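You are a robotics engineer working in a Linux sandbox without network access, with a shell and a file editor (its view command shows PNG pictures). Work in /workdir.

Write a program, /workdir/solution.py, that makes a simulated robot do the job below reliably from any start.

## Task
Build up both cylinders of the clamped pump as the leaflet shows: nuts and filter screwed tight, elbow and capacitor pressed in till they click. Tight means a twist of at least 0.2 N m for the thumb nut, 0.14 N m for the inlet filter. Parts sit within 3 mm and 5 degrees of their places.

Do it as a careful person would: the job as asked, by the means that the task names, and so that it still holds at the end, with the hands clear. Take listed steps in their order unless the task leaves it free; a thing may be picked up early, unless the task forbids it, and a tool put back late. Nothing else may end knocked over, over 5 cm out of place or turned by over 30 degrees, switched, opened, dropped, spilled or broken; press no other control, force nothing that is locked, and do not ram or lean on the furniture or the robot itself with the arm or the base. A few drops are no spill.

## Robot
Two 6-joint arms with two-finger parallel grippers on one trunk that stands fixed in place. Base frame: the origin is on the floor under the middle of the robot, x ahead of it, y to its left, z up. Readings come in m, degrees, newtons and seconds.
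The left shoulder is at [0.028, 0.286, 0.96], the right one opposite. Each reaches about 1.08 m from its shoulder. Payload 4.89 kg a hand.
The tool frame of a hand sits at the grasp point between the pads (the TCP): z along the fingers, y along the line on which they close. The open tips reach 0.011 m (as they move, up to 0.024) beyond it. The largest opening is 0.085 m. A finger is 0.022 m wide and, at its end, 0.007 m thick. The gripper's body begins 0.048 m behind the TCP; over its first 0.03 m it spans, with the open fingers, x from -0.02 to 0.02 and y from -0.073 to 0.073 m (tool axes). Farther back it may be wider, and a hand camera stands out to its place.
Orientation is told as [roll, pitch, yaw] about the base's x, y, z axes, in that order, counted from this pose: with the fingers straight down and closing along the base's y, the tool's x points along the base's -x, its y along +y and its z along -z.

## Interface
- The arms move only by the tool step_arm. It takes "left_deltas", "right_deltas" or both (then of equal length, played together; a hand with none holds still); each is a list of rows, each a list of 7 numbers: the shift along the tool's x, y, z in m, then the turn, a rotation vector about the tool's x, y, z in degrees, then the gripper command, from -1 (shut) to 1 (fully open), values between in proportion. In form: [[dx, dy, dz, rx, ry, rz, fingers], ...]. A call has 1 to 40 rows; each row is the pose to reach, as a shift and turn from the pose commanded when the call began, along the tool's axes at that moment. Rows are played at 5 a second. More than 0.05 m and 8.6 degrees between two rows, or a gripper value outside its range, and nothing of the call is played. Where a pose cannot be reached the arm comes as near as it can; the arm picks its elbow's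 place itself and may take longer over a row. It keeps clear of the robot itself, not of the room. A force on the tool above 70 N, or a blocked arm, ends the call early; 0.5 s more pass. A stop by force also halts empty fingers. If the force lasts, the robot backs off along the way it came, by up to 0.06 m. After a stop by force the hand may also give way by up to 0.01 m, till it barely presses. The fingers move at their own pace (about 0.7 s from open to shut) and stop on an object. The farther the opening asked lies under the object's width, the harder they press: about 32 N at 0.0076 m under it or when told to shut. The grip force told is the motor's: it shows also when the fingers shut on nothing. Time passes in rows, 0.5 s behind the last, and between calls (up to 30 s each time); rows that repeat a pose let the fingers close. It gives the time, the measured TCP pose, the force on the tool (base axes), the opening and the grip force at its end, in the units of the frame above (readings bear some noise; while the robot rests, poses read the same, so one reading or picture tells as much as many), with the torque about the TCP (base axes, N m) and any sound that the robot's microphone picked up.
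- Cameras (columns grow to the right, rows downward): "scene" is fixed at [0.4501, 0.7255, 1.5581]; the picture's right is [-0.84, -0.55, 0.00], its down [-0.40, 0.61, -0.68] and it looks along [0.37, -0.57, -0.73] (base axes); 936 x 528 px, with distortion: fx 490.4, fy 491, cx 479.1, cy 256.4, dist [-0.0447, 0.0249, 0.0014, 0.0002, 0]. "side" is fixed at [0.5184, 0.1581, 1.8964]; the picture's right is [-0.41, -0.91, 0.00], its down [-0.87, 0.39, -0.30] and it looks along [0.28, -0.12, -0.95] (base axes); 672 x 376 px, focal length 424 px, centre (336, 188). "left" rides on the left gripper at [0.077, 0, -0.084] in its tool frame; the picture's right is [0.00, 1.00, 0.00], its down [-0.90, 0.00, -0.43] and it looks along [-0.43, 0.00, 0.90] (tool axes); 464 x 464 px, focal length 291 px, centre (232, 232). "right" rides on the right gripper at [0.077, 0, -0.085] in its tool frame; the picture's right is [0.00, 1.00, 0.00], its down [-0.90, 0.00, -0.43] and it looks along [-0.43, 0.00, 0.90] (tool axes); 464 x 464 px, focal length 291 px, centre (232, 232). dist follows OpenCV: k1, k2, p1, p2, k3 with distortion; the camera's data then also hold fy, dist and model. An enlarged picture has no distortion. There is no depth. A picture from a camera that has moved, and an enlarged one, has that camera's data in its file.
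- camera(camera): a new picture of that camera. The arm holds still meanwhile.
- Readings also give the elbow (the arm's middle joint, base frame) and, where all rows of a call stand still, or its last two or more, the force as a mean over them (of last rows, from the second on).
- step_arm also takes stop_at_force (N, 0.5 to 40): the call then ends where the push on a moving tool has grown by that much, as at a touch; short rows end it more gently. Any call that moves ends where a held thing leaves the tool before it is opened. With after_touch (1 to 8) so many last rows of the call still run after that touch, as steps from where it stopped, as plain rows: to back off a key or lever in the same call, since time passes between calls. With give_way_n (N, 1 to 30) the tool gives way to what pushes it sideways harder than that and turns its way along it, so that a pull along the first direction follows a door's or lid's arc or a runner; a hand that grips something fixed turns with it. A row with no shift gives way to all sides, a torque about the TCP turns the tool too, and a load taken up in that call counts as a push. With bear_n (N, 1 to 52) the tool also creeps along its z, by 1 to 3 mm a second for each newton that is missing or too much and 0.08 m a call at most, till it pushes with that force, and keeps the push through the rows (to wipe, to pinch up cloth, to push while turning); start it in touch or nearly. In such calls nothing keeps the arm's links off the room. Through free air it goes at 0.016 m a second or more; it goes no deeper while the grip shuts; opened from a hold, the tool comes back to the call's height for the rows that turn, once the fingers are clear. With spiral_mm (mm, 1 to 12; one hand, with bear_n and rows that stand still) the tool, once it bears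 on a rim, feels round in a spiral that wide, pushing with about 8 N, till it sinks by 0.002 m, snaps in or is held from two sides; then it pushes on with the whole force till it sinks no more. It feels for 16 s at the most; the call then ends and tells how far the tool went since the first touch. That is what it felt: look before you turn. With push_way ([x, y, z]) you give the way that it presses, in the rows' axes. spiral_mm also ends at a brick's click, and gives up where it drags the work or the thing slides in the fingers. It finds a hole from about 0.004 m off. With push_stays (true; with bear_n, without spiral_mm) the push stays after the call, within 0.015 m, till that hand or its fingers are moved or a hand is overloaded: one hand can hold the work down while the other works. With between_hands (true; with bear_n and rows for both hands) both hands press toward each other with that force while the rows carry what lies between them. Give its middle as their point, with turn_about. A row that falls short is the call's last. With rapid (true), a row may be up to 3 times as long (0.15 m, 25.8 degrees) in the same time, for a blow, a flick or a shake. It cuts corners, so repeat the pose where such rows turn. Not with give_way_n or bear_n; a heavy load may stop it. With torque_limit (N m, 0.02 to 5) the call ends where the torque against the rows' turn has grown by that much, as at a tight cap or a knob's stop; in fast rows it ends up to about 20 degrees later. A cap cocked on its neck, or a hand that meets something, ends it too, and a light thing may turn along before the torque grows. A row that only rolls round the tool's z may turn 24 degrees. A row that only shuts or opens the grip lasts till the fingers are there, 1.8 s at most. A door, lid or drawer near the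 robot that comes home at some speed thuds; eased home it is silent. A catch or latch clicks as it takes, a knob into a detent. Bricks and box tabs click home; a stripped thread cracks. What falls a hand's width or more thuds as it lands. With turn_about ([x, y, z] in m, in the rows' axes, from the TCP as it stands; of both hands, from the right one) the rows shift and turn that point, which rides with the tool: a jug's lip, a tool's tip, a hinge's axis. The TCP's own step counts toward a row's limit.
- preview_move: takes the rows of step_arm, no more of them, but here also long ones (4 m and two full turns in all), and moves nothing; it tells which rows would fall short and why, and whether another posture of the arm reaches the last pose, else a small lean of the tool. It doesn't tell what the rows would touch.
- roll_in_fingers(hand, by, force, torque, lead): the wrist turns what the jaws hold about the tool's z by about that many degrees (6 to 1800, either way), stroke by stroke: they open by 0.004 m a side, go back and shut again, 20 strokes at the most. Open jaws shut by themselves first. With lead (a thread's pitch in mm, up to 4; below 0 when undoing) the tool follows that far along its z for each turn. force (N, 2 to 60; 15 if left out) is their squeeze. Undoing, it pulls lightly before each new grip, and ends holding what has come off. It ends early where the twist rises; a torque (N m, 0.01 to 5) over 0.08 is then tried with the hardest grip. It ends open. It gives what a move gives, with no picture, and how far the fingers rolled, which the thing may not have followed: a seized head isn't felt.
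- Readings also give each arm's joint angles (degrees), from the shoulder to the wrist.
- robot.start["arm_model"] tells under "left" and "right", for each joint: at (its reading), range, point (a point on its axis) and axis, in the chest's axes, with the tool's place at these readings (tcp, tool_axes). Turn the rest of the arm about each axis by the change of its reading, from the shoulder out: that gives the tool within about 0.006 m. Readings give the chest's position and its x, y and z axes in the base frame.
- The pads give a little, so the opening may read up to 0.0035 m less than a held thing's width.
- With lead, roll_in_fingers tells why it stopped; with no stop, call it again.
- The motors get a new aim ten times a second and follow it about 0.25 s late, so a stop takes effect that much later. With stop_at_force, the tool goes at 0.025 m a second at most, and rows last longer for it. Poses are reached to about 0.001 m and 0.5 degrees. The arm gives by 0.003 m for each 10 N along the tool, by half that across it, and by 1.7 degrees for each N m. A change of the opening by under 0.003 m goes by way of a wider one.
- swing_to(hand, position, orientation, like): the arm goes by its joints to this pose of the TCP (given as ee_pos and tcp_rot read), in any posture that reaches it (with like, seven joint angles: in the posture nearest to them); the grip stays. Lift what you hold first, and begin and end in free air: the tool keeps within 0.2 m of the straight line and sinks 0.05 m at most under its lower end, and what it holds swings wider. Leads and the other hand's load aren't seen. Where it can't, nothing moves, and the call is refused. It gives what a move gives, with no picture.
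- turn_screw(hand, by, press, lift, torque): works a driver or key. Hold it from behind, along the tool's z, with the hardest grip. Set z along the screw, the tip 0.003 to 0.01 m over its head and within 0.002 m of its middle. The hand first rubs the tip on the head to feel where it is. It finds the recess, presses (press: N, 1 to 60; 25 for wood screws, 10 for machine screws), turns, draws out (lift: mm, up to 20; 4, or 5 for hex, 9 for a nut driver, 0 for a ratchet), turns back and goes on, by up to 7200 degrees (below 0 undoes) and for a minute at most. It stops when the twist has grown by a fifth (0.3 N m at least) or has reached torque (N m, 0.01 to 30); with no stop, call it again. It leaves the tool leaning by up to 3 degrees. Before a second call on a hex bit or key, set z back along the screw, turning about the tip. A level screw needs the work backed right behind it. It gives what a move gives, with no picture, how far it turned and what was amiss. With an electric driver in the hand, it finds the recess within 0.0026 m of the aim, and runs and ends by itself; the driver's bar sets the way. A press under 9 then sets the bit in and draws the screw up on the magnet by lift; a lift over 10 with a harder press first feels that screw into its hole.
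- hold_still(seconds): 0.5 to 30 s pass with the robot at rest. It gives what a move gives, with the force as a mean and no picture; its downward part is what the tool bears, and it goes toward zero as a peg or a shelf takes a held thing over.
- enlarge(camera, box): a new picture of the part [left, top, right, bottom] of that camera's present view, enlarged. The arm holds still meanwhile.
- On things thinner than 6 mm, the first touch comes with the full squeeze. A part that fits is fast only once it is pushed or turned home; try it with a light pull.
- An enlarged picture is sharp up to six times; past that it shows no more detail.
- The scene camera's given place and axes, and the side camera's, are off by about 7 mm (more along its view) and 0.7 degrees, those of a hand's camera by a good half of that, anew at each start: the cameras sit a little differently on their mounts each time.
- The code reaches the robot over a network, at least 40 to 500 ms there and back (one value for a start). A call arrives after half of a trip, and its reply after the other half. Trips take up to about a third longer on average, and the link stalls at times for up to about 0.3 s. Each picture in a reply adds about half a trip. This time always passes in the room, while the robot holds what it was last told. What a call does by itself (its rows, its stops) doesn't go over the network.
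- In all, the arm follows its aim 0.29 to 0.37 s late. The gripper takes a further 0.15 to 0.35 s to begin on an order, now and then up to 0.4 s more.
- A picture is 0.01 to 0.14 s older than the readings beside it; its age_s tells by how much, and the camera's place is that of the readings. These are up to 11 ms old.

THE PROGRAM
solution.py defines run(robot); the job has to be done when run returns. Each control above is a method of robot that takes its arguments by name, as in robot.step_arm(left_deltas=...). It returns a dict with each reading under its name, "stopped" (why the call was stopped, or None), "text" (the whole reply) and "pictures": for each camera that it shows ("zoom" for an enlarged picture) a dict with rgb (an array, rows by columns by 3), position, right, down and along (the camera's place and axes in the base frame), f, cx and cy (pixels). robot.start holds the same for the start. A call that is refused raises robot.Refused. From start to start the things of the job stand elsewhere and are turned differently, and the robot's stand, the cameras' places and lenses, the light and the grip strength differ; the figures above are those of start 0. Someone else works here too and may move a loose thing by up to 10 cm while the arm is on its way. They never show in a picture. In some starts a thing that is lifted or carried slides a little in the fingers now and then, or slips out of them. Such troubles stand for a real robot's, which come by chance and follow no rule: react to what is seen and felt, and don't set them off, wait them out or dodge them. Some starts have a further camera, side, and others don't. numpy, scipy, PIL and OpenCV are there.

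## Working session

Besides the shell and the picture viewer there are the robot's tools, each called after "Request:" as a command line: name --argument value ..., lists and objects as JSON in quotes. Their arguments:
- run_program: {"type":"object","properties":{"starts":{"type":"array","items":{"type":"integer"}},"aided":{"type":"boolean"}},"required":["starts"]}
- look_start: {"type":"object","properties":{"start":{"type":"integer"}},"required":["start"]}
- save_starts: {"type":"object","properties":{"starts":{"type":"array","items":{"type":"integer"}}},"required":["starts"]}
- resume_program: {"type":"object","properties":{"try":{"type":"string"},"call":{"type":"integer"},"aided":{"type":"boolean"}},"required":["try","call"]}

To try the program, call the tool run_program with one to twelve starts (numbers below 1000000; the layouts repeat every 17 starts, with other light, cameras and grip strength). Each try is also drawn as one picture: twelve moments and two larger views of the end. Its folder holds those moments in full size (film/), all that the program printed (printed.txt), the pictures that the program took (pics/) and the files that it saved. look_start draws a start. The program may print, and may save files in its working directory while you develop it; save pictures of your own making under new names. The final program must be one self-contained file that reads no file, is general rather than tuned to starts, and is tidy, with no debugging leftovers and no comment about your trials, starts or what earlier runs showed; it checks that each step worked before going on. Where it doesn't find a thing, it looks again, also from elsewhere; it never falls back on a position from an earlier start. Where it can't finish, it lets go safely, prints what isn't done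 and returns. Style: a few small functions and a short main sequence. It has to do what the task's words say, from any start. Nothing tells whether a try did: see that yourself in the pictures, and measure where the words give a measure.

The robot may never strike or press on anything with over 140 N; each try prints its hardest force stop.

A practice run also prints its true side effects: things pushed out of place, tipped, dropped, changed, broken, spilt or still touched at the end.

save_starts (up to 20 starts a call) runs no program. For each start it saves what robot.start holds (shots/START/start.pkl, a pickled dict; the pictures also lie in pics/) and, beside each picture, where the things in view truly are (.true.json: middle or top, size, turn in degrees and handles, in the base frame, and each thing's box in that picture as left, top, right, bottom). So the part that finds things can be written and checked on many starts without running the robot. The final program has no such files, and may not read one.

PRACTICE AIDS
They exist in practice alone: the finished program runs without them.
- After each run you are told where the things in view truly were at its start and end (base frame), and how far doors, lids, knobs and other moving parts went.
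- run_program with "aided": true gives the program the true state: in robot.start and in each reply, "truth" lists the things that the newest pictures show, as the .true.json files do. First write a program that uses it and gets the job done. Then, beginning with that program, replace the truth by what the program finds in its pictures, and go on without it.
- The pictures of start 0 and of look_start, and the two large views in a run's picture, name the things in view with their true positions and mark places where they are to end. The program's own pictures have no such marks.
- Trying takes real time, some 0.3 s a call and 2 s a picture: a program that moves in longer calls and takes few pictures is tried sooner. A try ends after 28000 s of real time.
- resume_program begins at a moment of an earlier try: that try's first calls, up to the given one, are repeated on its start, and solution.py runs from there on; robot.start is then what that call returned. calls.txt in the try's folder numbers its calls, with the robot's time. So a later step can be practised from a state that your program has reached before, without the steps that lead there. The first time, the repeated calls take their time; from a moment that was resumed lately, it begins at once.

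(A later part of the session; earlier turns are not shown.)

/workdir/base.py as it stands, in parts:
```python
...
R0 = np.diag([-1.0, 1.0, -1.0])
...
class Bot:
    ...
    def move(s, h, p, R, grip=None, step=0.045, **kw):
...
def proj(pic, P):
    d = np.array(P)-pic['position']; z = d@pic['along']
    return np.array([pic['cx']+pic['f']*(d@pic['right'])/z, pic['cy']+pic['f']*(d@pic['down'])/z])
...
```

View /workdir/tmp/a.png

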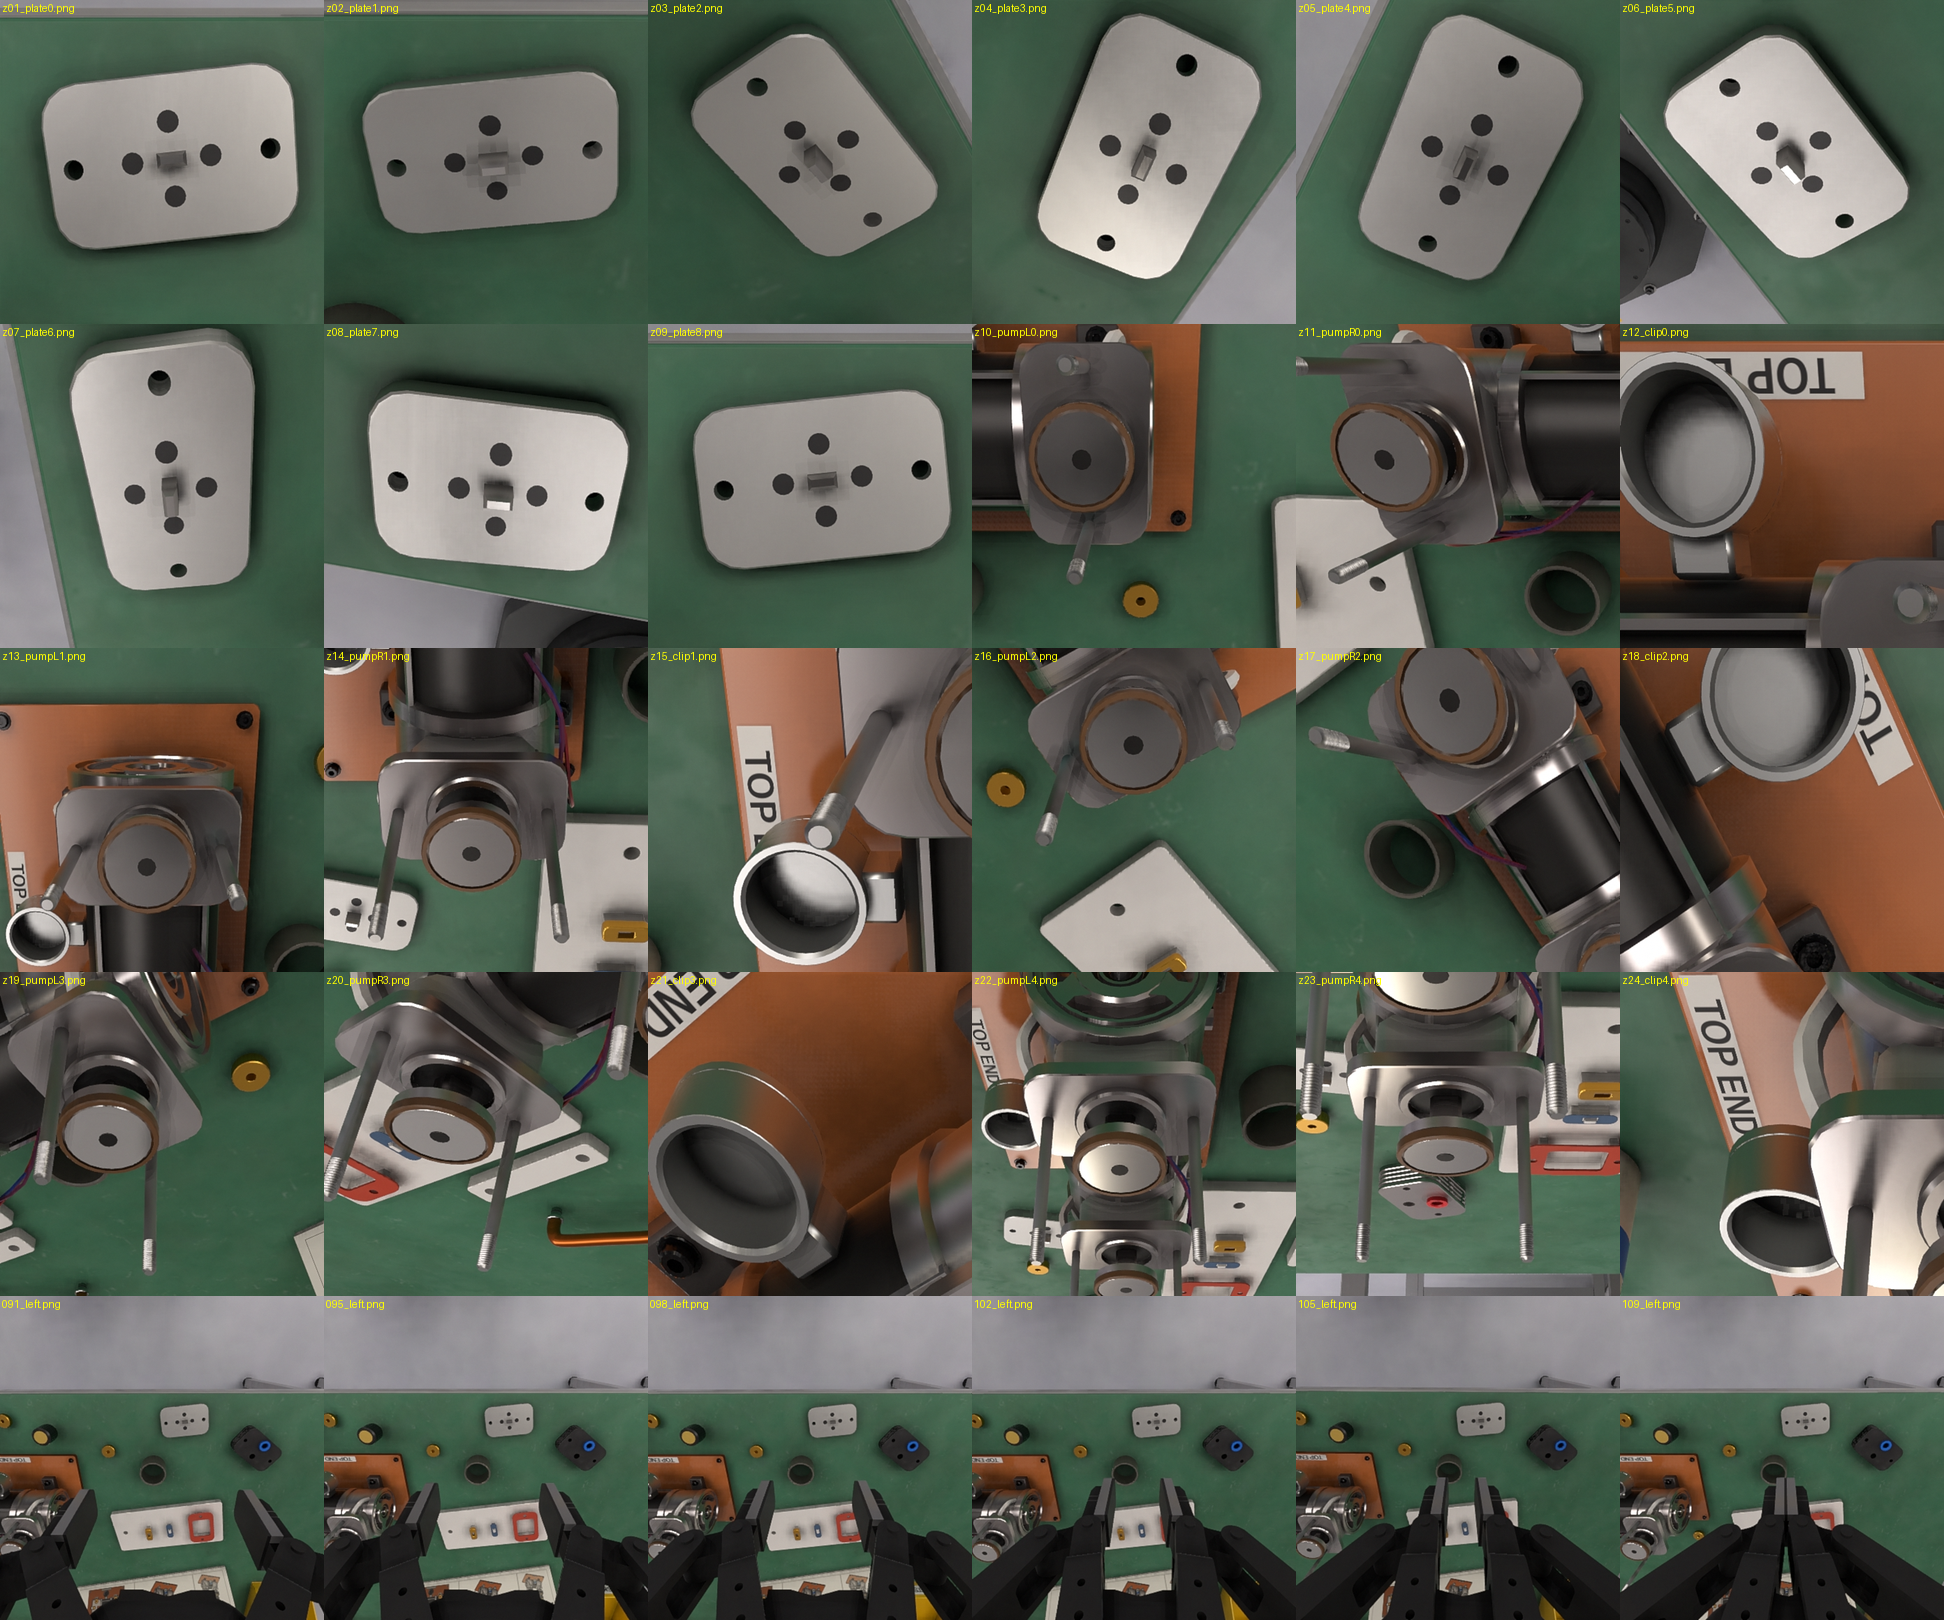

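```bash
cd /workdir; cut -c1-400 runs/006_start0/printed.txt | head -75; cat > ba.py <<'EOF'
import pickle, numpy as np, cv2
from scipy.optimize import least_squares
from base import *
S=pickle.load(open('runs/006_start0/shots.pkl','rb'))
for s in S[:9]:
    p,R=s['tcp']; A=np.array([s['right'],s['down'],s['along']])
    print(np.round(R.T@(s['position']-p),4), np.round(Rot.from_matrix((A@R)@CAX.T).as_rotvec(degrees=True),3), s['f'])
def blobs(s):
    g=cv2.cvtColor(s['rgb'],cv2.COLOR_RGB2GRAY).astype(np.float32)
    bg=cv2.morphologyEx(g,cv2.MORPH_CLOSE,cv2.getStructuringElement(cv2.MORPH_ELLIPSE,(45,45)))
    m=(g<0.68*bg).astype(np.uint8); out=[]
    for c in cv2.findContours(m,cv2.RETR_LIST,cv2.CHAIN_APPROX_NONE)[0]:
        if len(c)<50: continue
        e=cv2.fitEllipse(c); a=cv2.contourArea(c)
        if abs(a/(np.pi/4*e[1][0]*e[1][1])-1)<0.03 and 15<e[1][0] and e[1][1]<45: out.append(e[0])
    return np.array(out)
y=np.radians(6); ex=np.array([np.cos(y),np.sin(y),0]); ey=np.array([-np.sin(y),np.cos(y),0])
P0=np.array([0.621,0.337,0.729])
pts0=np.array([P0+0.013*ex,P0-0.013*ex,P0+0.013*ey,P0-0.013*ey,P0+0.033*ey,P0-0.033*ey])
obs=[]
for i,s in enumerate(S[:9]):
    B=blobs(s); U=np.array([proj(s,q) for q in pts0])
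    best=max(((sum(np.linalg.norm(B-(u+b-u0),axis=1).min()<9 for u in U),tuple(b-u0)) for b in B for u0 in U if np.linalg.norm(b-u0)<45))
    U+=best[1]
    for j,u in enumerate(U):
        d=np.linalg.norm(B-u,axis=1)
        if d.min()<9: obs.append((i,j,B[d.argmin()]))
print(len(obs))
def cam(s,x):
    A=np.array([s['right'],s['down'],s['along']]); 
    return s['position']+A.T@x[:3], Rot.from_rotvec(x[3:6]).as_matrix()@A
def res(x,usef):
    P=x[7:].reshape(-1,3); r=[]
    for i,j,u in obs:
        s=S[i]; c,A=cam(s,x); d=A@(P[j]-c)
        r+=list((np.array([s['cx'],s['cy']])+s['f']*(1+x[6]*usef)*d[:2]/d[2]-u-0.5)*d[2]/s['f']*1000)
    return np.array(r)
for usef in (0,1):
    o=least_squares(res,np.r_[np.zeros(7),pts0.ravel()],args=(usef,),loss='soft_l1',f_scale=0.1)
    print(np.round(o.x[:3]*1000,2),np.round(np.degrees(o.x[3:6]),3),o.x[6],'rms mm',res(o.x,usef).std()); print(np.round(o.x[7:].reshape(-1,3),5))
    r=res(o.x,usef).reshape(-1,2)
    for i in range(9): print(i,np.round(r[[k for k,ob in enumerate(obs) if ob[0]==i]].mean(0),3))
    if not usef: np.save('tmp/cal0_left.npy',o.x[:6])
EOF
python3 ba.py
```

```text
[-0.0011 -0.0018  0.0001] [0.18 0.1  0.1 ]
   [-0.0013 -0.002   0.0002] [ 0.08 -0.1   0.1 ]
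   [ 0.0003  0.0002 -0.    ] [ 0.08 -0.1   0.1 ]
   [ 0.0004  0.0004 -0.    ] [-0.4  0.2  0. ]
[0.0017 0.0014 0.0006] [ 0.3 -0.  -0.1]
   [0.0018 0.0014 0.0007] [ 0.3 -0.1 -0.1]
   [ 0.0003 -0.0001 -0.0001] [-0.1  0.2 -0.1]
   [-0.001   0.0002 -0.0001] [-0.1  0.2 -0.1]
[-0.0007 -0.0006 -0.0008] [ 0.5  0.1 -0. ]
   [-0.0007 -0.0003 -0.0009] [0.4 0.1 0.1]
   [0.0002 0.0002 0.0003] [ 0.  -0.1  0.1]
   [ 0.001  -0.0004 -0.0008] [ 0.  -0.2  0.1]
[-0.0002  0.001   0.0004] [-0.2  0.2 -0.3]
   [-0.0003  0.0008  0.0003] [-0.2  0.2 -0.2]
   [-0.0003 -0.0008  0.0003] [-0.2 -0.3 -0.2]
   [-0.0002  0.0008 -0.0009] [0.3 0.2 0.3]
[-0.0003 -0.0007  0.0005] [ 0.2 -0.1 -0.2]
   [-0.0002 -0.0006  0.0007] [ 0.2 -0.1 -0.4]
   [0.0007 0.0001 0.0007] [-0.3 -0.1  0.2]
   [-0.0006 -0.0008 -0.0009] [0.2 0.4 0.1]
[0.0002 0.0008 0.0001] [-0.  -0.1 -0.1]
   [ 0.0002  0.0009 -0.0001] [-0.  -0.1 -0.2]
   [-0.0003 -0.0004 -0.0001] [ 0.  -0.1  0.3]
   [-0.0009  0.0001 -0.0002] [-0.2  0.4 -0.2]
[0.0017 0.0003 0.0004] [ 0.2  -0.   -0.17]
   [0.0016 0.0003 0.0002] [ 0.35 -0.   -0.09]
   [-0.0001  0.0004  0.0006] [-0.25 -0.2   0.26]
   [-0.0001  0.0003 -0.0005] [ 0.35 -0.   -0.09]
[-0.0004 -0.0035 -0.0521] [-43.94  -0.26 -94.99]
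   [-0.0005 -0.0035 -0.0521] [-43.94  -0.26 -94.99]
   [ 0.0001 -0.0044 -0.0521] [-43.05  -0.71 -94.89]
   [-0.0002 -0.006  -0.0511] [-42.72  -1.29 -94.49]
[-0.0006 -0.0008  0.    ] [ 0.2 -0.1  0. ]
   [-0.0004 -0.0009 -0.0001] [ 0.17 -0.1   0.09]
   [-0.0001  0.0006 -0.0002] [ 0.17 -0.1   0.09]
   [ 0.0004 -0.0003  0.    ] [-0.2  0.2  0. ]
1 0.0852 0.1 111.3
1 0.0852 0.0 113.3
0.5 0.0644 0.2 115.6
0.5 0.0644 0.0 117.5
0.2 0.0511 0.0 119.9
0.2 0.0511 0.1 121.7
-0.3 0.0292 0.0 124.1
-0.3 0.0292 0.0 126.2
-0.6 0.0173 0.1 128.6
-0.6 0.0173 0.1 130.5
-1 0.0 23.4 133.0
-1 0.0 22.7 134.8
clock: 134.8
left_ee_pos: [0.6004, 0.3001, 0.9999]
left_tcp_rot: [-0.3, -0.1, -0.1]
left_wrist_force: [0.0, -0.5, -0.1]
left_mean force: [0.08, -0.03, -0.01]
left_torque: [-0.03, 0.02, 0.0]
left_finger_gap: 0.0
left_grasp_force: 22.7
left_joint angles: [-1.6, 9.4, 0.0, 101.2, 110.7, 89.7, -1.7]
left_elbow: [0.1284, 0.4145, 1.3793]
right_ee_pos: [0.448, -0.6197, 1.0999]
right_tcp_rot: [0.0, 0.0, 0.0]
right_wrist_force: [-1.0, -0.6, 0.4]
right_mean force: [-0.13, 0.11, 0.04]
right_torque: [-0.02, -0.03, -0.03]
right_finger_gap: 0.085
right_grasp_force: 0.0
right_joint angles: [-45.1, -10.2, 0.0, 105.5, 95.3, 90.0, -45.1]
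right_elbow: [0.0121, -0.3631, 1.3796]
chest position: [0.0001, 0.0001, 0.9601]
chest axes: [[1.0, 0.0, 0.0], [0.0, 1.0, 0.0], [0.0, 0.0, 1.0]]
{'stopped': None, 'text': 'left hand would fall short: row 1 (row 1: joint 3 at its end (1 is at the shoulder); short by 0.14 m and 0.0 degrees; no clear posture reaches the last pose from here)', 'left hand would fall short': 'row 1 (row 1: joint 3 at its end (1 is at the shoulder); short by 0.14 m and 0.0 degrees; no clear posture reaches the last pose from here)', 'truth': [{'name': 'short slee
[ 0.0764  0.0019 -0.0848] [-0.026  0.001  0.033] 978.5
[ 0.0768  0.0016 -0.0848] [-0.015 -0.041  0.016] 761.3
[ 0.0752  0.0004 -0.085 ] [-0.035 -0.055  0.027] 827.5
[ 0.0755 -0.0011 -0.0849] [0.034 0.033 0.034] 827.0
[ 0.0784  0.0016 -0.0852] [-0.022  0.004 -0.032] 828.5
[ 0.0788 -0.0006 -0.0851] [-0.002  0.008  0.054] 830.0
[ 0.0784  0.0001 -0.0859] [ 0.021 -0.05   0.009] 764.3
[ 0.0776 -0.0016 -0.0853] [-0.045 -0.016  0.005] 915.5
[ 0.0763  0.0016 -0.0849] [-0.042 -0.031  0.07 ] 1476.8
53
[-1.11  1.87 -4.93] [-0.003  0.546  0.194] 0.013559519589261784 rms mm 0.06992951556639511
[[0.6336  0.3399  0.73048]
 [0.60877 0.33723 0.73051]
 [0.61974 0.35197 0.73049]
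 [0.62264 0.32516 0.7305 ]
 [0.61755 0.37233 0.73042]
 [0.62481 0.3048  0.73044]]
0 [0.006 0.014]
1 [0.089 0.082]
2 [ 0.023 -0.04 ]
3 [ 0.022 -0.156]
4 [-0.123  0.025]
5 [-0.096  0.004]
6 [0.121 0.017]
7 [-0.06  0.  ]
8 [0.019 0.003]
[-1.11  1.88 -4.82] [-0.003  0.546  0.193] -0.000556133548459892 rms mm 0.07009460757845183
[[0.6336  0.3399  0.73049]
 [0.60877 0.33723 0.73052]
 [0.61974 0.35196 0.7305 ]
 [0.62264 0.32515 0.7305 ]
 [0.61756 0.37232 0.73043]
 [0.62481 0.3048  0.73044]]
0 [0.005 0.016]
1 [0.089 0.083]
2 [ 0.022 -0.04 ]
3 [ 0.022 -0.161]
4 [-0.122  0.024]
5 [-0.093  0.004]
6 [0.122 0.012]
7 [-0.058  0.004]
8 [0.019 0.001]
```

```bash
cd /workdir; cat base.py > solution.py
cat >> solution.py <<'EOF'
def run(robot):
    b = Bot(robot)
    p0=np.array([0.75,0.25,1.0]); 
    b.move('left', p0, R0)
    cmd=np.zeros(3)
    def go(tag,d,n=1,hold=0,**kw):
        nonlocal cmd
        d=np.array(d,float)/1000
        rows=[list(R0.T@d*k/n)+[0,0,0,1] for k in range(1,n+1)]; rows+=[rows[-1]]*hold
        t=b.last['clock']
        r=b.last=robot.step_arm(left_deltas=rows,**kw); cmd=cmd+d
        print(tag, np.round(cmd*1000,1), np.round((np.array(r['left_ee_pos'])-p0-cmd)*1000,1), r['left_tcp_rot'], r['left_joint angles'], round(r['clock']-t,1))
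    for k in range(4): go('zero',[0,0,0])
    for k in range(8): go('x+',[0.2,0,0])
    for k in range(8): go('x-',[-0.2,0,0])
    for k in range(6): go('y+',[0,0.3,0])
    for k in range(6): go('y-',[0,-0.3,0])
    for j in range(2):
        for k in range(6): go('z-',[0,0,-5])
        go('z+',[0,0,30])
    for k in range(4): go('z-slow',[0,0,-5],n=5)
    go('z+',[0,0,20])
    for k in range(4): go('z-force',[0,0,-5],n=1,stop_at_force=5)
    go('z+',[0,0,20],hold=5)
    for k in range(4): go('z-hold',[0,0,-5],hold=5)
EOF
```

```text
(no output)
```

Request:
run_program --starts '[0,20]' --aided true

```text
start 0: the program ran to its end; ended at 83 s after 61 calls; force stops 0; side effects: none; picture: runs/007_start0/film.png
truly, at the start (base frame, m): short sleeve middle [0.718, 0.278, 0.737], turned 160.0 degrees; ported valve plate middle [0.621, 0.337, 0.73], turned 6.0 degrees; valve reed middle [0.874, 0.313, 0.742], turned -82.0 degrees; reed keeper middle [0.881, 0.266, 0.744], turned -82.0 degrees; head gasket middle [0.863, 0.384, 0.742], turned -82.0 degrees; inlet head middle [0.674, 0.474, 0.733], turned -38.0 degrees; short sleeve middle [0.896, -0.046, 0.737], turned -1.0 degrees; ported valve plate middle [0.702, -0.238, 0.73], turned -103.0 degrees; valve reed middle [0.889, -0.286, 0.742], turned -92.0 degrees; reed keeper middle [0.89, -0.238, 0.744], turned -92.0 degrees; head gasket middle [0.886, -0.358, 0.742], turned -92.0 degrees; outlet head middle [0.76, -0.449, 0.733], turned 22.0 degrees; cross pipe middle [1.065, -0.234, 0.74], turned -114.0 degrees; thumb nut middle [0.68, 0.192, 0.726], turned 63.0 degrees; thumb nut middle [0.905, 0.092, 0.726], turned -86.0 degrees; thumb nut middle [0.62, 0.007, 0.726], turned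 -75.0 degrees
truly, at the end (base frame, m): short sleeve middle [0.718, 0.278, 0.737], turned 160.0 degrees; ported valve plate middle [0.621, 0.337, 0.73], turned 6.0 degrees; valve reed middle [0.874, 0.313, 0.742], turned -82.0 degrees; reed keeper middle [0.881, 0.266, 0.744], turned -82.0 degrees; head gasket middle [0.863, 0.384, 0.742], turned -82.0 degrees; inlet head middle [0.674, 0.474, 0.733], turned -38.0 degrees; short sleeve middle [0.896, -0.046, 0.737], turned -1.0 degrees; ported valve plate middle [0.702, -0.238, 0.73], turned -103.0 degrees; valve reed middle [0.889, -0.286, 0.742], turned -92.0 degrees; reed keeper middle [0.89, -0.238, 0.744], turned -92.0 degrees; head gasket middle [0.886, -0.358, 0.742], turned -92.0 degrees; outlet head middle [0.76, -0.449, 0.733], turned 22.0 degrees; cross pipe middle [1.065, -0.234, 0.74], turned -114.0 degrees; thumb nut middle [0.68, 0.192, 0.726], turned 63.0 degrees; thumb nut middle [0.905, 0.092, 0.726], turned -86.0 degrees; thumb nut middle [0.62, 0.007, 0.726], turned -75.0 degrees
0, 73.5, 104.4, 90.0, 3.0] 1.2
z- [  0.   0. -20.] [ 0.1 -0.1  0.1] [0.0, 0.0, 0.0] [3.0, 31.1, 0.0, 74.0, 105.1, 90.0, 3.0] 1.1
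z- [  0.   0. -25.] [ 0.1 -0.  -0.4] [0.0, 0.0, 0.0] [3.0, 31.3, 0.0, 74.5, 105.8, 90.0, 3.0] 1.3
z- [  0.   0. -30.] [-0.2 -0.2  0.5] [0.0, 0.0, 0.0] [3.0, 31.4, 0.0, 74.9, 106.3, 90.0, 3.0] 1.2
z+ [ 0.  0. -0.] [ 1.2 -1.1  0.6] [0.0, 0.0, 0.0] [3.0, 30.6, 0.0, 71.7, 102.3, 90.0, 3.0] 1.2
z- [ 0.  0. -5.] [ 1.4 -0.9  0.7] [0.0, 0.0, 0.0] [3.0, 30.8, 0.0, 72.2, 102.9, 90.0, 3.0] 1.2
z- [  0.   0. -10.] [ 0.8 -0.2  0.6] [0.0, 0.0, 0.0] [3.0, 30.8, 0.0, 72.8, 103.7, 90.0, 3.0] 1.2
z- [  0.   0. -15.] [ 0.5 -0.3 -0.1] [0.0, 0.0, 0.0] [3.0, 31.0, 0.0, 73.4, 104.4, 90.0, 3.0] 1.1
z- [  0.   0. -20.] [0.3 0.1 0.3] [0.0, 0.0, 0.0] [2.9, 31.1, 0.0, 73.9, 105.1, 90.0, 2.9] 1.3
z- [  0.   0. -25.] [-0.1  1.1  0.3] [0.0, 0.0, 0.0] [2.9, 31.2, 0.0, 74.5, 105.7, 90.0, 2.9] 1.2
z- [  0.   0. -30.] [ 0.4 -0.1 -0.3] [0.0, 0.0, 0.0] [3.0, 31.5, 0.0, 74.8, 106.4, 90.0, 3.0] 1.2
z+ [ 0.  0. -0.] [ 0.2  0.9 -0.6] [0.0, 0.0, 0.0] [2.9, 30.4, 0.0, 72.1, 102.6, 90.0, 2.9] 1.1
z-slow [ 0.  0. -5.] [ 0.5 -0.3 -0.3] [0.0, 0.0, 0.0] [3.0, 30.6, 0.0, 72.5, 103.1, 90.0, 3.0] 2.0
z-slow [  0.   0. -10.] [ 0.5 -0.2  0.3] [0.0, 0.0, 0.0] [3.0, 30.8, 0.0, 72.9, 103.7, 90.0, 3.0] 2.2
z-slow [  0.   0. -15.] [-0.  -0.1 -0.4] [0.0, 0.0, 0.0] [3.0, 30.9, 0.0, 73.5, 104.4, 90.0, 3.0] 2.0
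z-slow [  0.   0. -20.] [-0.2  0.4 -0.3] [0.0, 0.0, 0.0] [2.9, 31.0, 0.0, 74.1, 105.2, 90.0, 2.9] 2.0
z+ [ 0.  0. -0.] [-0.6  0.6 -0.9] [0.0, 0.0, 0.0] [2.9, 30.3, 0.0, 72.3, 102.6, 90.0, 2.9] 1.2
z-force [ 0.  0. -5.] [ 0.5  0.8 -0.2] [0.0, 0.0, 0.0] [2.9, 30.6, 0.0, 72.5, 103.1, 90.0, 2.9] 1.2
z-force [  0.   0. -10.] [ 0.3 -0.2 -0.5] [0.0, 0.0, 0.0] [3.0, 30.8, 0.0, 73.0, 103.8, 90.0, 3.0] 1.1
z-force [  0.   0. -15.] [-0.5  0.4 -0.7] [0.0, 0.0, 0.0] [2.9, 30.9, 0.0, 73.7, 104.5, 90.0, 2.9] 1.2
z-force [  0.   0. -20.] [ 0.2 -0.3  0.4] [0.0, 0.0, 0.0] [3.0, 31.1, 0.0, 73.9, 105.0, 90.0, 3.0] 1.2
z+ [ 0.  0. -0.] [ 0.4 -0.4  0.6] [0.0, 0.0, 0.0] [3.0, 30.4, 0.0, 71.9, 102.4, 90.0, 3.0] 2.2
z-hold [ 0.  0. -5.] [1.  0.4 0.1] [0.0, 0.0, 0.0] [2.9, 30.7, 0.0, 72.3, 103.0, 90.0, 3.0] 2.3
z-hold [  0.   0. -10.] [1.3 0.2 0.8] [0.0, 0.0, 0.0] [2.9, 30.8, 0.0, 72.8, 103.6, 90.0, 2.9] 2.2
z-hold [  0.   0. -15.] [ 1.   0.4 -0.1] [0.0, 0.0, 0.0] [2.9, 31.0, 0.0, 73.4, 104.4, 90.0, 2.9] 2.2
z-hold [  0.   0. -20.] [ 0.4  1.4 -0. ] [0.0, 0.0, 0.0] [2.9, 31.1, 0.0, 74.0, 105.1, 90.0, 2.9] 2.1

start 20: the program ran to its end; ended at 72 s after 61 calls; force stops 0; side effects: none; picture: runs/007_start20/film.png
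truly, at the start (base frame, m): short sleeve middle [0.64, -0.093, 0.737], turned -121.0 degrees; ported valve plate middle [0.814, 0.451, 0.73], turned 50.0 degrees; valve reed middle [0.854, 0.226, 0.742], turned -85.0 degrees; reed keeper middle [0.858, 0.179, 0.744], turned -85.0 degrees; head gasket middle [0.848, 0.298, 0.742], turned -85.0 degrees; inlet head middle [0.693, 0.426, 0.733], turned -63.0 degrees; short sleeve middle [0.99, -0.131, 0.737], turned 174.0 degrees; ported valve plate middle [0.741, -0.279, 0.73], turned -156.0 degrees; valve reed middle [0.875, -0.338, 0.742], turned -90.0 degrees; reed keeper middle [0.875, -0.29, 0.744], turned -90.0 degrees; head gasket middle [0.875, -0.41, 0.742], turned -90.0 degrees; outlet head middle [0.69, -0.45, 0.733], turned -39.0 degrees; cross pipe middle [1.048, -0.413, 0.74], turned -117.0 degrees; thumb nut middle [0.649, 0.047, 0.726], turned 131.0 degrees; thumb nut middle [0.628, 0.263, 0.726], turned -155.0 degrees; thumb nut middle [0.646, -0.358, 0.726], turned -105.0 degrees
truly, at the end (base frame, m): short sleeve middle [0.64, -0.093, 0.737], turned -121.0 degrees; ported valve plate middle [0.814, 0.451, 0.73], turned 50.0 degrees; valve reed middle [0.854, 0.226, 0.742], turned -85.0 degrees; reed keeper middle [0.858, 0.179, 0.744], turned -85.0 degrees; head gasket middle [0.848, 0.298, 0.742], turned -85.0 degrees; inlet head middle [0.693, 0.426, 0.733], turned -63.0 degrees; short sleeve middle [0.99, -0.131, 0.737], turned 174.0 degrees; ported valve plate middle [0.741, -0.279, 0.73], turned -156.0 degrees; valve reed middle [0.875, -0.338, 0.742], turned -90.0 degrees; reed keeper middle [0.875, -0.29, 0.744], turned -90.0 degrees; head gasket middle [0.875, -0.41, 0.742],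 turned -90.0 degrees; outlet head middle [0.69, -0.45, 0.733], turned -39.0 degrees; cross pipe middle [1.048, -0.413, 0.74], turned -117.0 degrees; thumb nut middle [0.649, 0.047, 0.726], turned 131.0 degrees; thumb nut middle [0.628, 0.263, 0.726], turned -155.0 degrees; thumb nut middle [0.646, -0.358, 0.726], turned -105.0 degrees
 0.0, 73.3, 104.3, 90.0, 3.0] 1.1
z- [  0.   0. -20.] [0.9 0.2 0.4] [0.0, 0.0, 0.0] [3.0, 31.2, 0.0, 73.8, 105.0, 90.0, 3.0] 1.0
z- [  0.   0. -25.] [0.9 0.3 0.4] [0.0, 0.0, 0.0] [3.0, 31.4, 0.0, 74.2, 105.6, 90.0, 3.0] 1.0
z- [  0.   0. -30.] [ 1.  -0.   0.7] [0.0, 0.0, 0.0] [3.0, 31.6, 0.0, 74.7, 106.2, 90.0, 3.0] 1.0
z+ [ 0.  0. -0.] [0.4 0.9 0.8] [0.0, 0.0, 0.0] [2.9, 30.4, 0.0, 71.9, 102.3, 90.0, 2.9] 1.1
z- [ 0.  0. -5.] [ 0.5  0.5 -0.4] [0.0, 0.0, 0.0] [2.9, 30.6, 0.0, 72.5, 103.1, 90.0, 2.9] 1.2
z- [  0.   0. -10.] [ 0.3  0.5 -0.6] [0.0, 0.0, 0.0] [2.9, 30.8, 0.0, 73.0, 103.8, 90.0, 2.9] 1.0
z- [  0.   0. -15.] [ 0.4  0.8 -0.5] [0.0, 0.0, 0.0] [2.9, 31.0, 0.0, 73.5, 104.4, 90.0, 2.9] 1.0
z- [  0.   0. -20.] [ 0.4  0.7 -0.4] [0.0, 0.0, 0.0] [2.9, 31.1, 0.0, 74.0, 105.1, 90.0, 2.9] 1.0
z- [  0.   0. -25.] [ 0.5  0.7 -0.9] [0.0, 0.0, 0.0] [2.9, 31.3, 0.0, 74.5, 105.8, 90.0, 2.9] 1.0
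z- [  0.   0. -30.] [ 1.   0.1 -1.1] [0.0, 0.0, 0.0] [3.0, 31.6, 0.0, 74.8, 106.4, 90.0, 2.9] 1.1
z+ [ 0.  0. -0.] [ 0.9  0.4 -1. ] [0.0, 0.0, 0.0] [2.9, 30.5, 0.0, 71.9, 102.5, 90.0, 2.9] 1.0
z-slow [ 0.  0. -5.] [ 0.4  0.9 -0.6] [0.0, 0.0, 0.0] [2.9, 30.6, 0.0, 72.5, 103.2, 90.0, 2.9] 1.8
z-slow [  0.   0. -10.] [ 0.1  0.3 -0.5] [0.0, 0.0, 0.0] [3.0, 30.7, 0.0, 73.1, 103.8, 90.0, 3.0] 1.8
z-slow [  0.   0. -15.] [-0.2  0.2  0.4] [0.0, 0.0, 0.0] [3.0, 30.9, 0.0, 73.5, 104.4, 90.0, 3.0] 1.8
z-slow [  0.   0. -20.] [0.1 0.1 0.2] [0.0, 0.0, 0.0] [3.0, 31.1, 0.0, 74.0, 105.1, 90.0, 3.0] 1.9
z+ [ 0.  0. -0.] [-1.2  0.9  0.7] [0.0, 0.0, 0.0] [2.9, 30.2, 0.0, 72.3, 102.5, 90.0, 2.9] 1.0
z-force [ 0.  0. -5.] [-0.2  0.2  0.3] [0.0, 0.0, 0.0] [2.9, 30.5, 0.0, 72.6, 103.1, 90.0, 2.9] 1.0
z-force [  0.   0. -10.] [-0.2  0.2  0.8] [0.0, 0.0, 0.0] [2.9, 30.7, 0.0, 73.0, 103.7, 90.0, 2.9] 1.0
z-force [  0.   0. -15.] [ 0.5 -0.4  0.4] [0.0, 0.0, 0.0] [3.0, 31.0, 0.0, 73.3, 104.3, 90.0, 3.0] 1.0
z-force [  0.   0. -20.] [-0.2  0.3  0.4] [0.0, 0.0, 0.0] [2.9, 31.0, 0.0, 74.0, 105.1, 90.0, 2.9] 1.1
z+ [ 0.  0. -0.] [ 0.3 -0.3 -0.5] [0.0, 0.0, 0.0] [3.0, 30.5, 0.0, 72.0, 102.5, 90.0, 3.0] 2.0
z-hold [ 0.  0. -5.] [-0.5  0.2 -0.7] [0.0, 0.0, 0.0] [2.9, 30.5, 0.0, 72.7, 103.2, 90.0, 2.9] 2.0
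z-hold [  0.   0. -10.] [-0.5  0.2  0.3] [0.0, 0.0, 0.0] [2.9, 30.6, 0.0, 73.1, 103.8, 90.0, 2.9] 2.0
z-hold [  0.   0. -15.] [-0.5  0.2  0.1] [0.0, 0.0, 0.0] [2.9, 30.8, 0.0, 73.6, 104.4, 90.0, 2.9] 2.1
z-hold [  0.   0. -20.] [-0.4  0.2  0.1] [0.0, 0.0, 0.0] [2.9, 31.0, 0.0, 74.1, 105.1, 90.0, 2.9] 2.0
```

```bash
cd /workdir; for d in $(ls -d runs/* | tail -2); do ls -la --time-style=full-iso $d | grep -E "solution|printed"; done; cat $(ls -d runs/* | tail -2 | head -1)/printed.txt
```

```text
-rw-r--r-- 1 agent agent    5784 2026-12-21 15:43:42.869297342 +0000 printed.txt
-rw-r--r-- 1 agent agent    3193 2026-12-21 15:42:24.075801529 +0000 solution.py
-rw-r--r-- 1 agent agent    5760 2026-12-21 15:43:34.633297058 +0000 printed.txt
-rw-r--r-- 1 agent agent    3193 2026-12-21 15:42:23.727902996 +0000 solution.py
zero [0. 0. 0.] [-0.4 -0.6 -0.9] [0.0, 0.0, 0.0] [3.0, 30.4, 0.0, 72.2, 102.6, 90.0, 3.0] 1.3
zero [0. 0. 0.] [-0.4 -0.6 -1. ] [0.0, 0.0, 0.0] [3.0, 30.4, 0.0, 72.2, 102.6, 90.0, 3.0] 1.2
zero [0. 0. 0.] [-0.4 -0.6 -1. ] [0.0, 0.0, 0.0] [3.0, 30.4, 0.0, 72.2, 102.6, 90.0, 3.0] 1.2
zero [0. 0. 0.] [-0.4 -0.6 -1. ] [0.0, 0.0, 0.0] [3.0, 30.4, 0.0, 72.2, 102.6, 90.0, 3.0] 1.2
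x+ [0.2 0.  0. ] [ 0.2 -0.1 -1.1] [0.0, 0.0, 0.0] [3.0, 30.5, 0.0, 72.1, 102.6, 90.0, 3.0] 1.2
x+ [0.4 0.  0. ] [-0.1 -0.1  0.1] [0.0, 0.0, 0.0] [3.0, 30.4, 0.0, 72.0, 102.4, 90.0, 3.0] 1.2
x+ [0.6 0.  0. ] [-0.3 -0.1  0. ] [0.0, 0.0, 0.0] [3.0, 30.4, 0.0, 72.0, 102.4, 90.0, 3.0] 1.1
x+ [0.8 0.  0. ] [-0.5 -0.1  0. ] [0.0, 0.0, 0.0] [3.0, 30.4, 0.0, 72.0, 102.4, 90.0, 3.0] 1.3
x+ [1. 0. 0.] [ 0.   0.5 -0.1] [0.0, 0.0, 0.0] [2.9, 30.5, 0.0, 71.8, 102.4, 90.0, 2.9] 1.3
x+ [1.2 0.  0. ] [ 0.4 -0.2 -0.7] [0.0, 0.0, 0.0] [3.0, 30.6, 0.0, 71.8, 102.4, 90.0, 3.0] 1.2
x+ [1.4 0.  0. ] [ 0.4 -0.4 -0.9] [0.0, 0.0, 0.0] [3.0, 30.7, 0.0, 71.8, 102.5, 90.0, 3.0] 1.1
x+ [1.6 0.  0. ] [ 0.2  0.9 -1.1] [0.0, 0.0, 0.0] [2.9, 30.7, 0.0, 71.8, 102.5, 90.0, 2.9] 1.2
x- [1.4 0.  0. ] [ 0.4 -0.3 -0.8] [0.0, 0.0, 0.0] [3.0, 30.7, 0.0, 71.8, 102.5, 90.0, 3.0] 1.2
x- [1.2 0.  0. ] [-0.2  0.5  0.1] [0.0, 0.0, 0.0] [2.9, 30.5, 0.0, 71.9, 102.4, 90.0, 2.9] 1.2
x- [1. 0. 0.] [-0.7 -0.1 -0.1] [0.0, 0.0, 0.0] [3.0, 30.4, 0.0, 72.0, 102.5, 90.0, 3.0] 1.2
x- [0.8 0.  0. ] [-0.5 -0.1 -0.1] [0.0, 0.0, 0.0] [3.0, 30.4, 0.0, 72.0, 102.4, 90.0, 3.0] 1.2
x- [0.6 0.  0. ] [-0.3 -0.1 -0.1] [0.0, 0.0, 0.0] [3.0, 30.4, 0.0, 72.0, 102.4, 90.0, 3.0] 1.2
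x- [0.4 0.  0. ] [-0.1 -0.1 -0.1] [0.0, 0.0, 0.0] [3.0, 30.4, 0.0, 72.0, 102.4, 90.0, 3.0] 1.2
x- [0.2 0.  0. ] [ 0.1 -0.1 -0.1] [0.0, 0.0, 0.0] [3.0, 30.4, 0.0, 72.0, 102.4, 90.0, 3.0] 1.1
x- [0. 0. 0.] [ 0.3 -0.1 -0.1] [0.0, 0.0, 0.0] [3.0, 30.4, 0.0, 72.0, 102.4, 90.0, 3.0] 1.2
y+ [0.  0.3 0. ] [ 0.3 -0.4 -0.1] [0.0, 0.0, 0.0] [3.0, 30.4, 0.0, 72.0, 102.4, 90.0, 3.0] 1.2
y+ [0.  0.6 0. ] [-0.2  0.2  0. ] [0.0, 0.0, 0.0] [2.9, 30.3, 0.0, 72.2, 102.5, 90.0, 2.9] 1.3
y+ [0.  0.9 0. ] [-0.3 -0.1 -0.2] [0.0, 0.0, 0.0] [2.9, 30.3, 0.0, 72.2, 102.5, 90.0, 2.9] 1.2
y+ [0.  1.2 0. ] [-0.3 -0.4 -0.1] [0.0, 0.0, 0.0] [2.9, 30.3, 0.0, 72.2, 102.5, 90.0, 2.9] 1.2
y+ [0.  1.5 0. ] [-0.1  0.6  0.1] [0.0, 0.0, 0.0] [2.8, 30.3, 0.0, 72.2, 102.5, 90.0, 2.8] 1.2
y+ [0.  1.8 0. ] [-0.1  0.4  0.1] [0.0, 0.0, 0.0] [2.8, 30.3, 0.0, 72.2, 102.5, 90.0, 2.8] 1.2
y- [0.  1.5 0. ] [-1.   0.1  0. ] [0.0, 0.0, 0.0] [2.8, 30.2, 0.0, 72.3, 102.6, 90.0, 2.8] 1.2
y- [0.  1.2 0. ] [-0.2 -0.7 -0.1] [0.0, 0.0, 0.0] [2.9, 30.3, 0.0, 72.2, 102.5, 90.0, 2.9] 1.2
y- [0.  0.9 0. ] [-0.2 -0.3  0. ] [0.0, 0.0, 0.0] [2.9, 30.3, 0.0, 72.2, 102.5, 90.0, 2.9] 1.1
y- [0.  0.6 0. ] [-0.2 -0.   0. ] [0.0, 0.0, 0.0] [2.9, 30.3, 0.0, 72.2, 102.5, 90.0, 2.9] 1.2
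y- [0.  0.3 0. ] [-0.2  0.3  0. ] [0.0, 0.0, 0.0] [2.9, 30.3, 0.0, 72.2, 102.5, 90.0, 2.9] 1.2
y- [0. 0. 0.] [-0.5 -0.6 -0.2] [0.0, 0.0, 0.0] [3.0, 30.3, 0.0, 72.1, 102.5, 90.0, 3.0] 1.2
z- [ 0.  0. -5.] [ 0.3 -0.1 -0.5] [0.0, 0.0, 0.0] [3.0, 30.6, 0.0, 72.5, 103.1, 90.0, 3.0] 1.2
z- [  0.   0. -10.] [-0.8 -0.7 -0. ] [0.0, 0.0, 0.0] [3.0, 30.6, 0.0, 73.2, 103.8, 90.0, 3.0] 1.2
z- [  0.   0. -15.] [ 0.1 -0.1 -0.2] [0.0, 0.0, 0.0] [3.0, 30.9, 0.0, 73.5, 104.4, 90.0, 3.0] 1.2
z- [  0.   0. -20.] [ 0.1 -0.1  0.1] [0.0, 0.0, 0.0] [3.0, 31.1, 0.0, 74.0, 105.1, 90.0, 3.0] 1.1
z- [  0.   0. -25.] [ 0.1 -0.  -0.4] [0.0, 0.0, 0.0] [3.0, 31.3, 0.0, 74.5, 105.8, 90.0, 3.0] 1.3
z- [  0.   0. -30.] [-0.2 -0.2  0.5] [0.0, 0.0, 0.0] [3.0, 31.4, 0.0, 74.9, 106.3, 90.0, 3.0] 1.2
z+ [ 0.  0. -0.] [ 1.2 -1.1  0.6] [0.0, 0.0, 0.0] [3.0, 30.6, 0.0, 71.7, 102.3, 90.0, 3.0] 1.2
z- [ 0.  0. -5.] [ 1.4 -0.9  0.7] [0.0, 0.0, 0.0] [3.0, 30.8, 0.0, 72.2, 102.9, 90.0, 3.0] 1.2
z- [  0.   0. -10.] [ 0.8 -0.2  0.6] [0.0, 0.0, 0.0] [3.0, 30.8, 0.0, 72.8, 103.7, 90.0, 3.0] 1.2
z- [  0.   0. -15.] [ 0.5 -0.3 -0.1] [0.0, 0.0, 0.0] [3.0, 31.0, 0.0, 73.4, 104.4, 90.0, 3.0] 1.1
z- [  0.   0. -20.] [0.3 0.1 0.3] [0.0, 0.0, 0.0] [2.9, 31.1, 0.0, 73.9, 105.1, 90.0, 2.9] 1.3
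z- [  0.   0. -25.] [-0.1  1.1  0.3] [0.0, 0.0, 0.0] [2.9, 31.2, 0.0, 74.5, 105.7, 90.0, 2.9] 1.2
z- [  0.   0. -30.] [ 0.4 -0.1 -0.3] [0.0, 0.0, 0.0] [3.0, 31.5, 0.0, 74.8, 106.4, 90.0, 3.0] 1.2
z+ [ 0.  0. -0.] [ 0.2  0.9 -0.6] [0.0, 0.0, 0.0] [2.9, 30.4, 0.0, 72.1, 102.6, 90.0, 2.9] 1.1
z-slow [ 0.  0. -5.] [ 0.5 -0.3 -0.3] [0.0, 0.0, 0.0] [3.0, 30.6, 0.0, 72.5, 103.1, 90.0, 3.0] 2.0
z-slow [  0.   0. -10.] [ 0.5 -0.2  0.3] [0.0, 0.0, 0.0] [3.0, 30.8, 0.0, 72.9, 103.7, 90.0, 3.0] 2.2
z-slow [  0.   0. -15.] [-0.  -0.1 -0.4] [0.0, 0.0, 0.0] [3.0, 30.9, 0.0, 73.5, 104.4, 90.0, 3.0] 2.0
z-slow [  0.   0. -20.] [-0.2  0.4 -0.3] [0.0, 0.0, 0.0] [2.9, 31.0, 0.0, 74.1, 105.2, 90.0, 2.9] 2.0
z+ [ 0.  0. -0.] [-0.6  0.6 -0.9] [0.0, 0.0, 0.0] [2.9, 30.3, 0.0, 72.3, 102.6, 90.0, 2.9] 1.2
z-force [ 0.  0. -5.] [ 0.5  0.8 -0.2] [0.0, 0.0, 0.0] [2.9, 30.6, 0.0, 72.5, 103.1, 90.0, 2.9] 1.2
z-force [  0.   0. -10.] [ 0.3 -0.2 -0.5] [0.0, 0.0, 0.0] [3.0, 30.8, 0.0, 73.0, 103.8, 90.0, 3.0] 1.1
z-force [  0.   0. -15.] [-0.5  0.4 -0.7] [0.0, 0.0, 0.0] [2.9, 30.9, 0.0, 73.7, 104.5, 90.0, 2.9] 1.2
z-force [  0.   0. -20.] [ 0.2 -0.3  0.4] [0.0, 0.0, 0.0] [3.0, 31.1, 0.0, 73.9, 105.0, 90.0, 3.0] 1.2
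z+ [ 0.  0. -0.] [ 0.4 -0.4  0.6] [0.0, 0.0, 0.0] [3.0, 30.4, 0.0, 71.9, 102.4, 90.0, 3.0] 2.2
z-hold [ 0.  0. -5.] [1.  0.4 0.1] [0.0, 0.0, 0.0] [2.9, 30.7, 0.0, 72.3, 103.0, 90.0, 3.0] 2.3
z-hold [  0.   0. -10.] [1.3 0.2 0.8] [0.0, 0.0, 0.0] [2.9, 30.8, 0.0, 72.8, 103.6, 90.0, 2.9] 2.2
z-hold [  0.   0. -15.] [ 1.   0.4 -0.1] [0.0, 0.0, 0.0] [2.9, 31.0, 0.0, 73.4, 104.4, 90.0, 2.9] 2.2
z-hold [  0.   0. -20.] [ 0.4  1.4 -0. ] [0.0, 0.0, 0.0] [2.9, 31.1, 0.0, 74.0, 105.1, 90.0, 2.9] 2.1
```

```bash
cd /workdir; cat > meas.py <<'EOF'
import pickle, numpy as np, cv2
from scipy.optimize import least_squares
from base import *
X=np.load('tmp/cal0_left.npy')
class V:
    def __init__(s,p,x=X):
        A=np.array([p['right'],p['down'],p['along']]); s.name=p['name']
        s.c=p['position']-np.array([0.0004,0.0018,0.0003])+A.T@x[:3]; s.A=Rot.from_rotvec(x[3:6]).as_matrix()@A
        s.f,s.o,s.rgb=p['f'],np.array([p['cx'],p['cy']])-0.5,p['rgb']
    def proj(s,P):
        d=(np.asarray(P)-s.c)@s.A.T; return s.o+s.f*d[...,:2]/d[...,2:]
    def ray(s,u):
        d=np.r_[(np.array(u)-s.o)/s.f,1]@s.A; return d/np.linalg.norm(d)
    def sample(s,P):
        u=s.proj(P).astype(np.float32); return cv2.remap(s.rgb,u[...,0],u[...,1],cv2.INTER_CUBIC)
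    def plane(s,O,ex,ey,half,n=620,step=5,label=''):
        """picture of the plane O + a ex + b ey with a mm grid"""
        t=np.linspace(-half,half,n); a,b=np.meshgrid(t,-t)
        im=s.sample(np.array(O)+a[...,None]*np.array(ex)/1000+b[...,None]*np.array(ey)/1000).copy()
        im=(255*(im/255.)**0.75).astype(np.uint8)
        ov=im.copy()
        for k in np.arange(-(half//step)*step,half+.1,step):
            q=int(round((k+half)/(2*half)*(n-1))); col=(255,255,0) if k==0 else (0,255,255)
            cv2.line(ov,(q,0),(q,n),col,1); cv2.line(ov,(0,n-1-q),(n,n-1-q),col,1)
        im=cv2.addWeighted(im,0.75,ov,0.25,0)
        for k in np.arange(-(half//step)*step,half+.1,step):
            q=int(round((k+half)/(2*half)*(n-1)))
            cv2.putText(im,'%g'%k,(q+1,n-4),0,0.36,(255,255,0)); cv2.putText(im,'%g'%k,(1,n-3-q),0,0.36,(255,255,0))
        cv2.putText(im,s.name+' '+label,(30,14),0,0.5,(255,255,255))
        return im
    def upright(s,O,half,**k):
        d=np.array(O)-s.c; d[2]=0; d/=np.linalg.norm(d)
        return s.plane(O,[d[1],-d[0],0],[0,0,1],half,**k)
def load(run): return {p['name']:V(p) for p in pickle.load(open(f'runs/{run}/shots.pkl','rb'))}
def tile(ims,cols,out):
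    while len(ims)%cols: ims.append(ims[0]*0)
    cv2.imwrite(out,np.vstack([np.hstack(ims[i:i+cols]) for i in range(0,len(ims),cols)])[...,::-1])
def tri(obs):
    M=np.zeros((3,3)); b=np.zeros(3)
    for v,u in obs:
        d=v.ray(u); Q=np.eye(3)-np.outer(d,d); M+=Q; b+=Q@v.c
    P=np.linalg.solve(M,b)
    return P, [round(np.linalg.norm(np.cross(v.ray(u),P-v.c))*1000,2) for v,u in obs]
EOF
cat > m1.py <<'EOF'
from meas import *
A=load('006_start0'); B=load('004_start0'); C=load('005_start0')
def dot(v,guess):
    g=cv2.cvtColor(v.rgb,cv2.COLOR_RGB2GRAY).astype(np.float32)
    bg=cv2.morphologyEx(g,cv2.MORPH_CLOSE,cv2.getStructuringElement(cv2.MORPH_ELLIPSE,(45,45)))
    m=(g<0.8*bg).astype(np.uint8); out=[]
    for c in cv2.findContours(m,cv2.RETR_LIST,cv2.CHAIN_APPROX_NONE)[0]:
        if len(c)<40: continue
        e=cv2.fitEllipse(c); a=cv2.contourArea(c)
        if abs(a/(np.pi/4*e[1][0]*e[1][1])-1)<0.04 and 12<e[1][0] and e[1][1]<45: out.append(e[0])
    out=np.array(out); return out[np.linalg.norm(out-v.proj(guess),axis=1).argmin()]
for n,g in (('pumpL',[0.8,0.095,0.875]),('pumpR',[0.8,-0.035,0.875])):
    obs=[(D[n+str(k)],dot(D[n+str(k)],g)) for D in (A,B) for k in range(5)]
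    print(n,tri(obs))
s=1/0.7
print('stud', tri([(A['pumpL0'],(103*s,(577-324)*s)) if 0 else (B['pumpL1'],(726-464,1353-928)),(B['pumpL2'],(803-464,1795-1392)),(B['pumpL3'],(806-464,383)),(B['pumpL4'],(823-464,683-464))]))
print('stud', tri([(B['pumpL1'],(794-464,1221-928)),(B['pumpL2'],(567-464,1735-1392)),(B['pumpL3'],(525-464,387)),(B['pumpL4'],(514-464,685-464))]))
print('clip', tri([(B['clip0'],(1642-1392,652-464)),(B['clip1'],(1645-1392,1197-928)),(B['clip2'],(1605-1392,1698-1392)),(B['clip4'],(1598-1392,720-464))]))
s=1/0.72
def U(k,x,y,row): return ((x-334*k)*s,(y-334*row)*s)
for n,o in dict(filt=[U(3,1168,131,0),U(4,1504,255,0),U(5,1820,270,0)],nut=[U(0,189,165,0),U(1,519,192,0),U(2,856,194,0)],cap=[U(0,135,508,1),U(1,472,578,1),U(2,842,591,1)],elbow=[U(3,1139,502,1),U(4,1473,557,1),U(5,1840,572,1)]).items():
    print(n,tri([(C[n+str(k)],o[k]) for k in range(3)]))
EOF
python3 m1.py
```

```text
Traceback (most recent call last):
  File "/workdir/m1.py", line 13, in <module>
    obs=[(D[n+str(k)],dot(D[n+str(k)],g)) for D in (A,B) for k in range(5)]
                      ~~~^^^^^^^^^^^^^^^
  File "/workdir/m1.py", line 10, in dot
    if abs(a/(np.pi/4*e[1][0]*e[1][1])-1)<0.04 and 12<e[1][0] and e[1][1]<45: out.append(e[0])
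           ~^^~~~~~~~~~~~~~~~~~~~~~~~~
ZeroDivisionError: float division by zero
```

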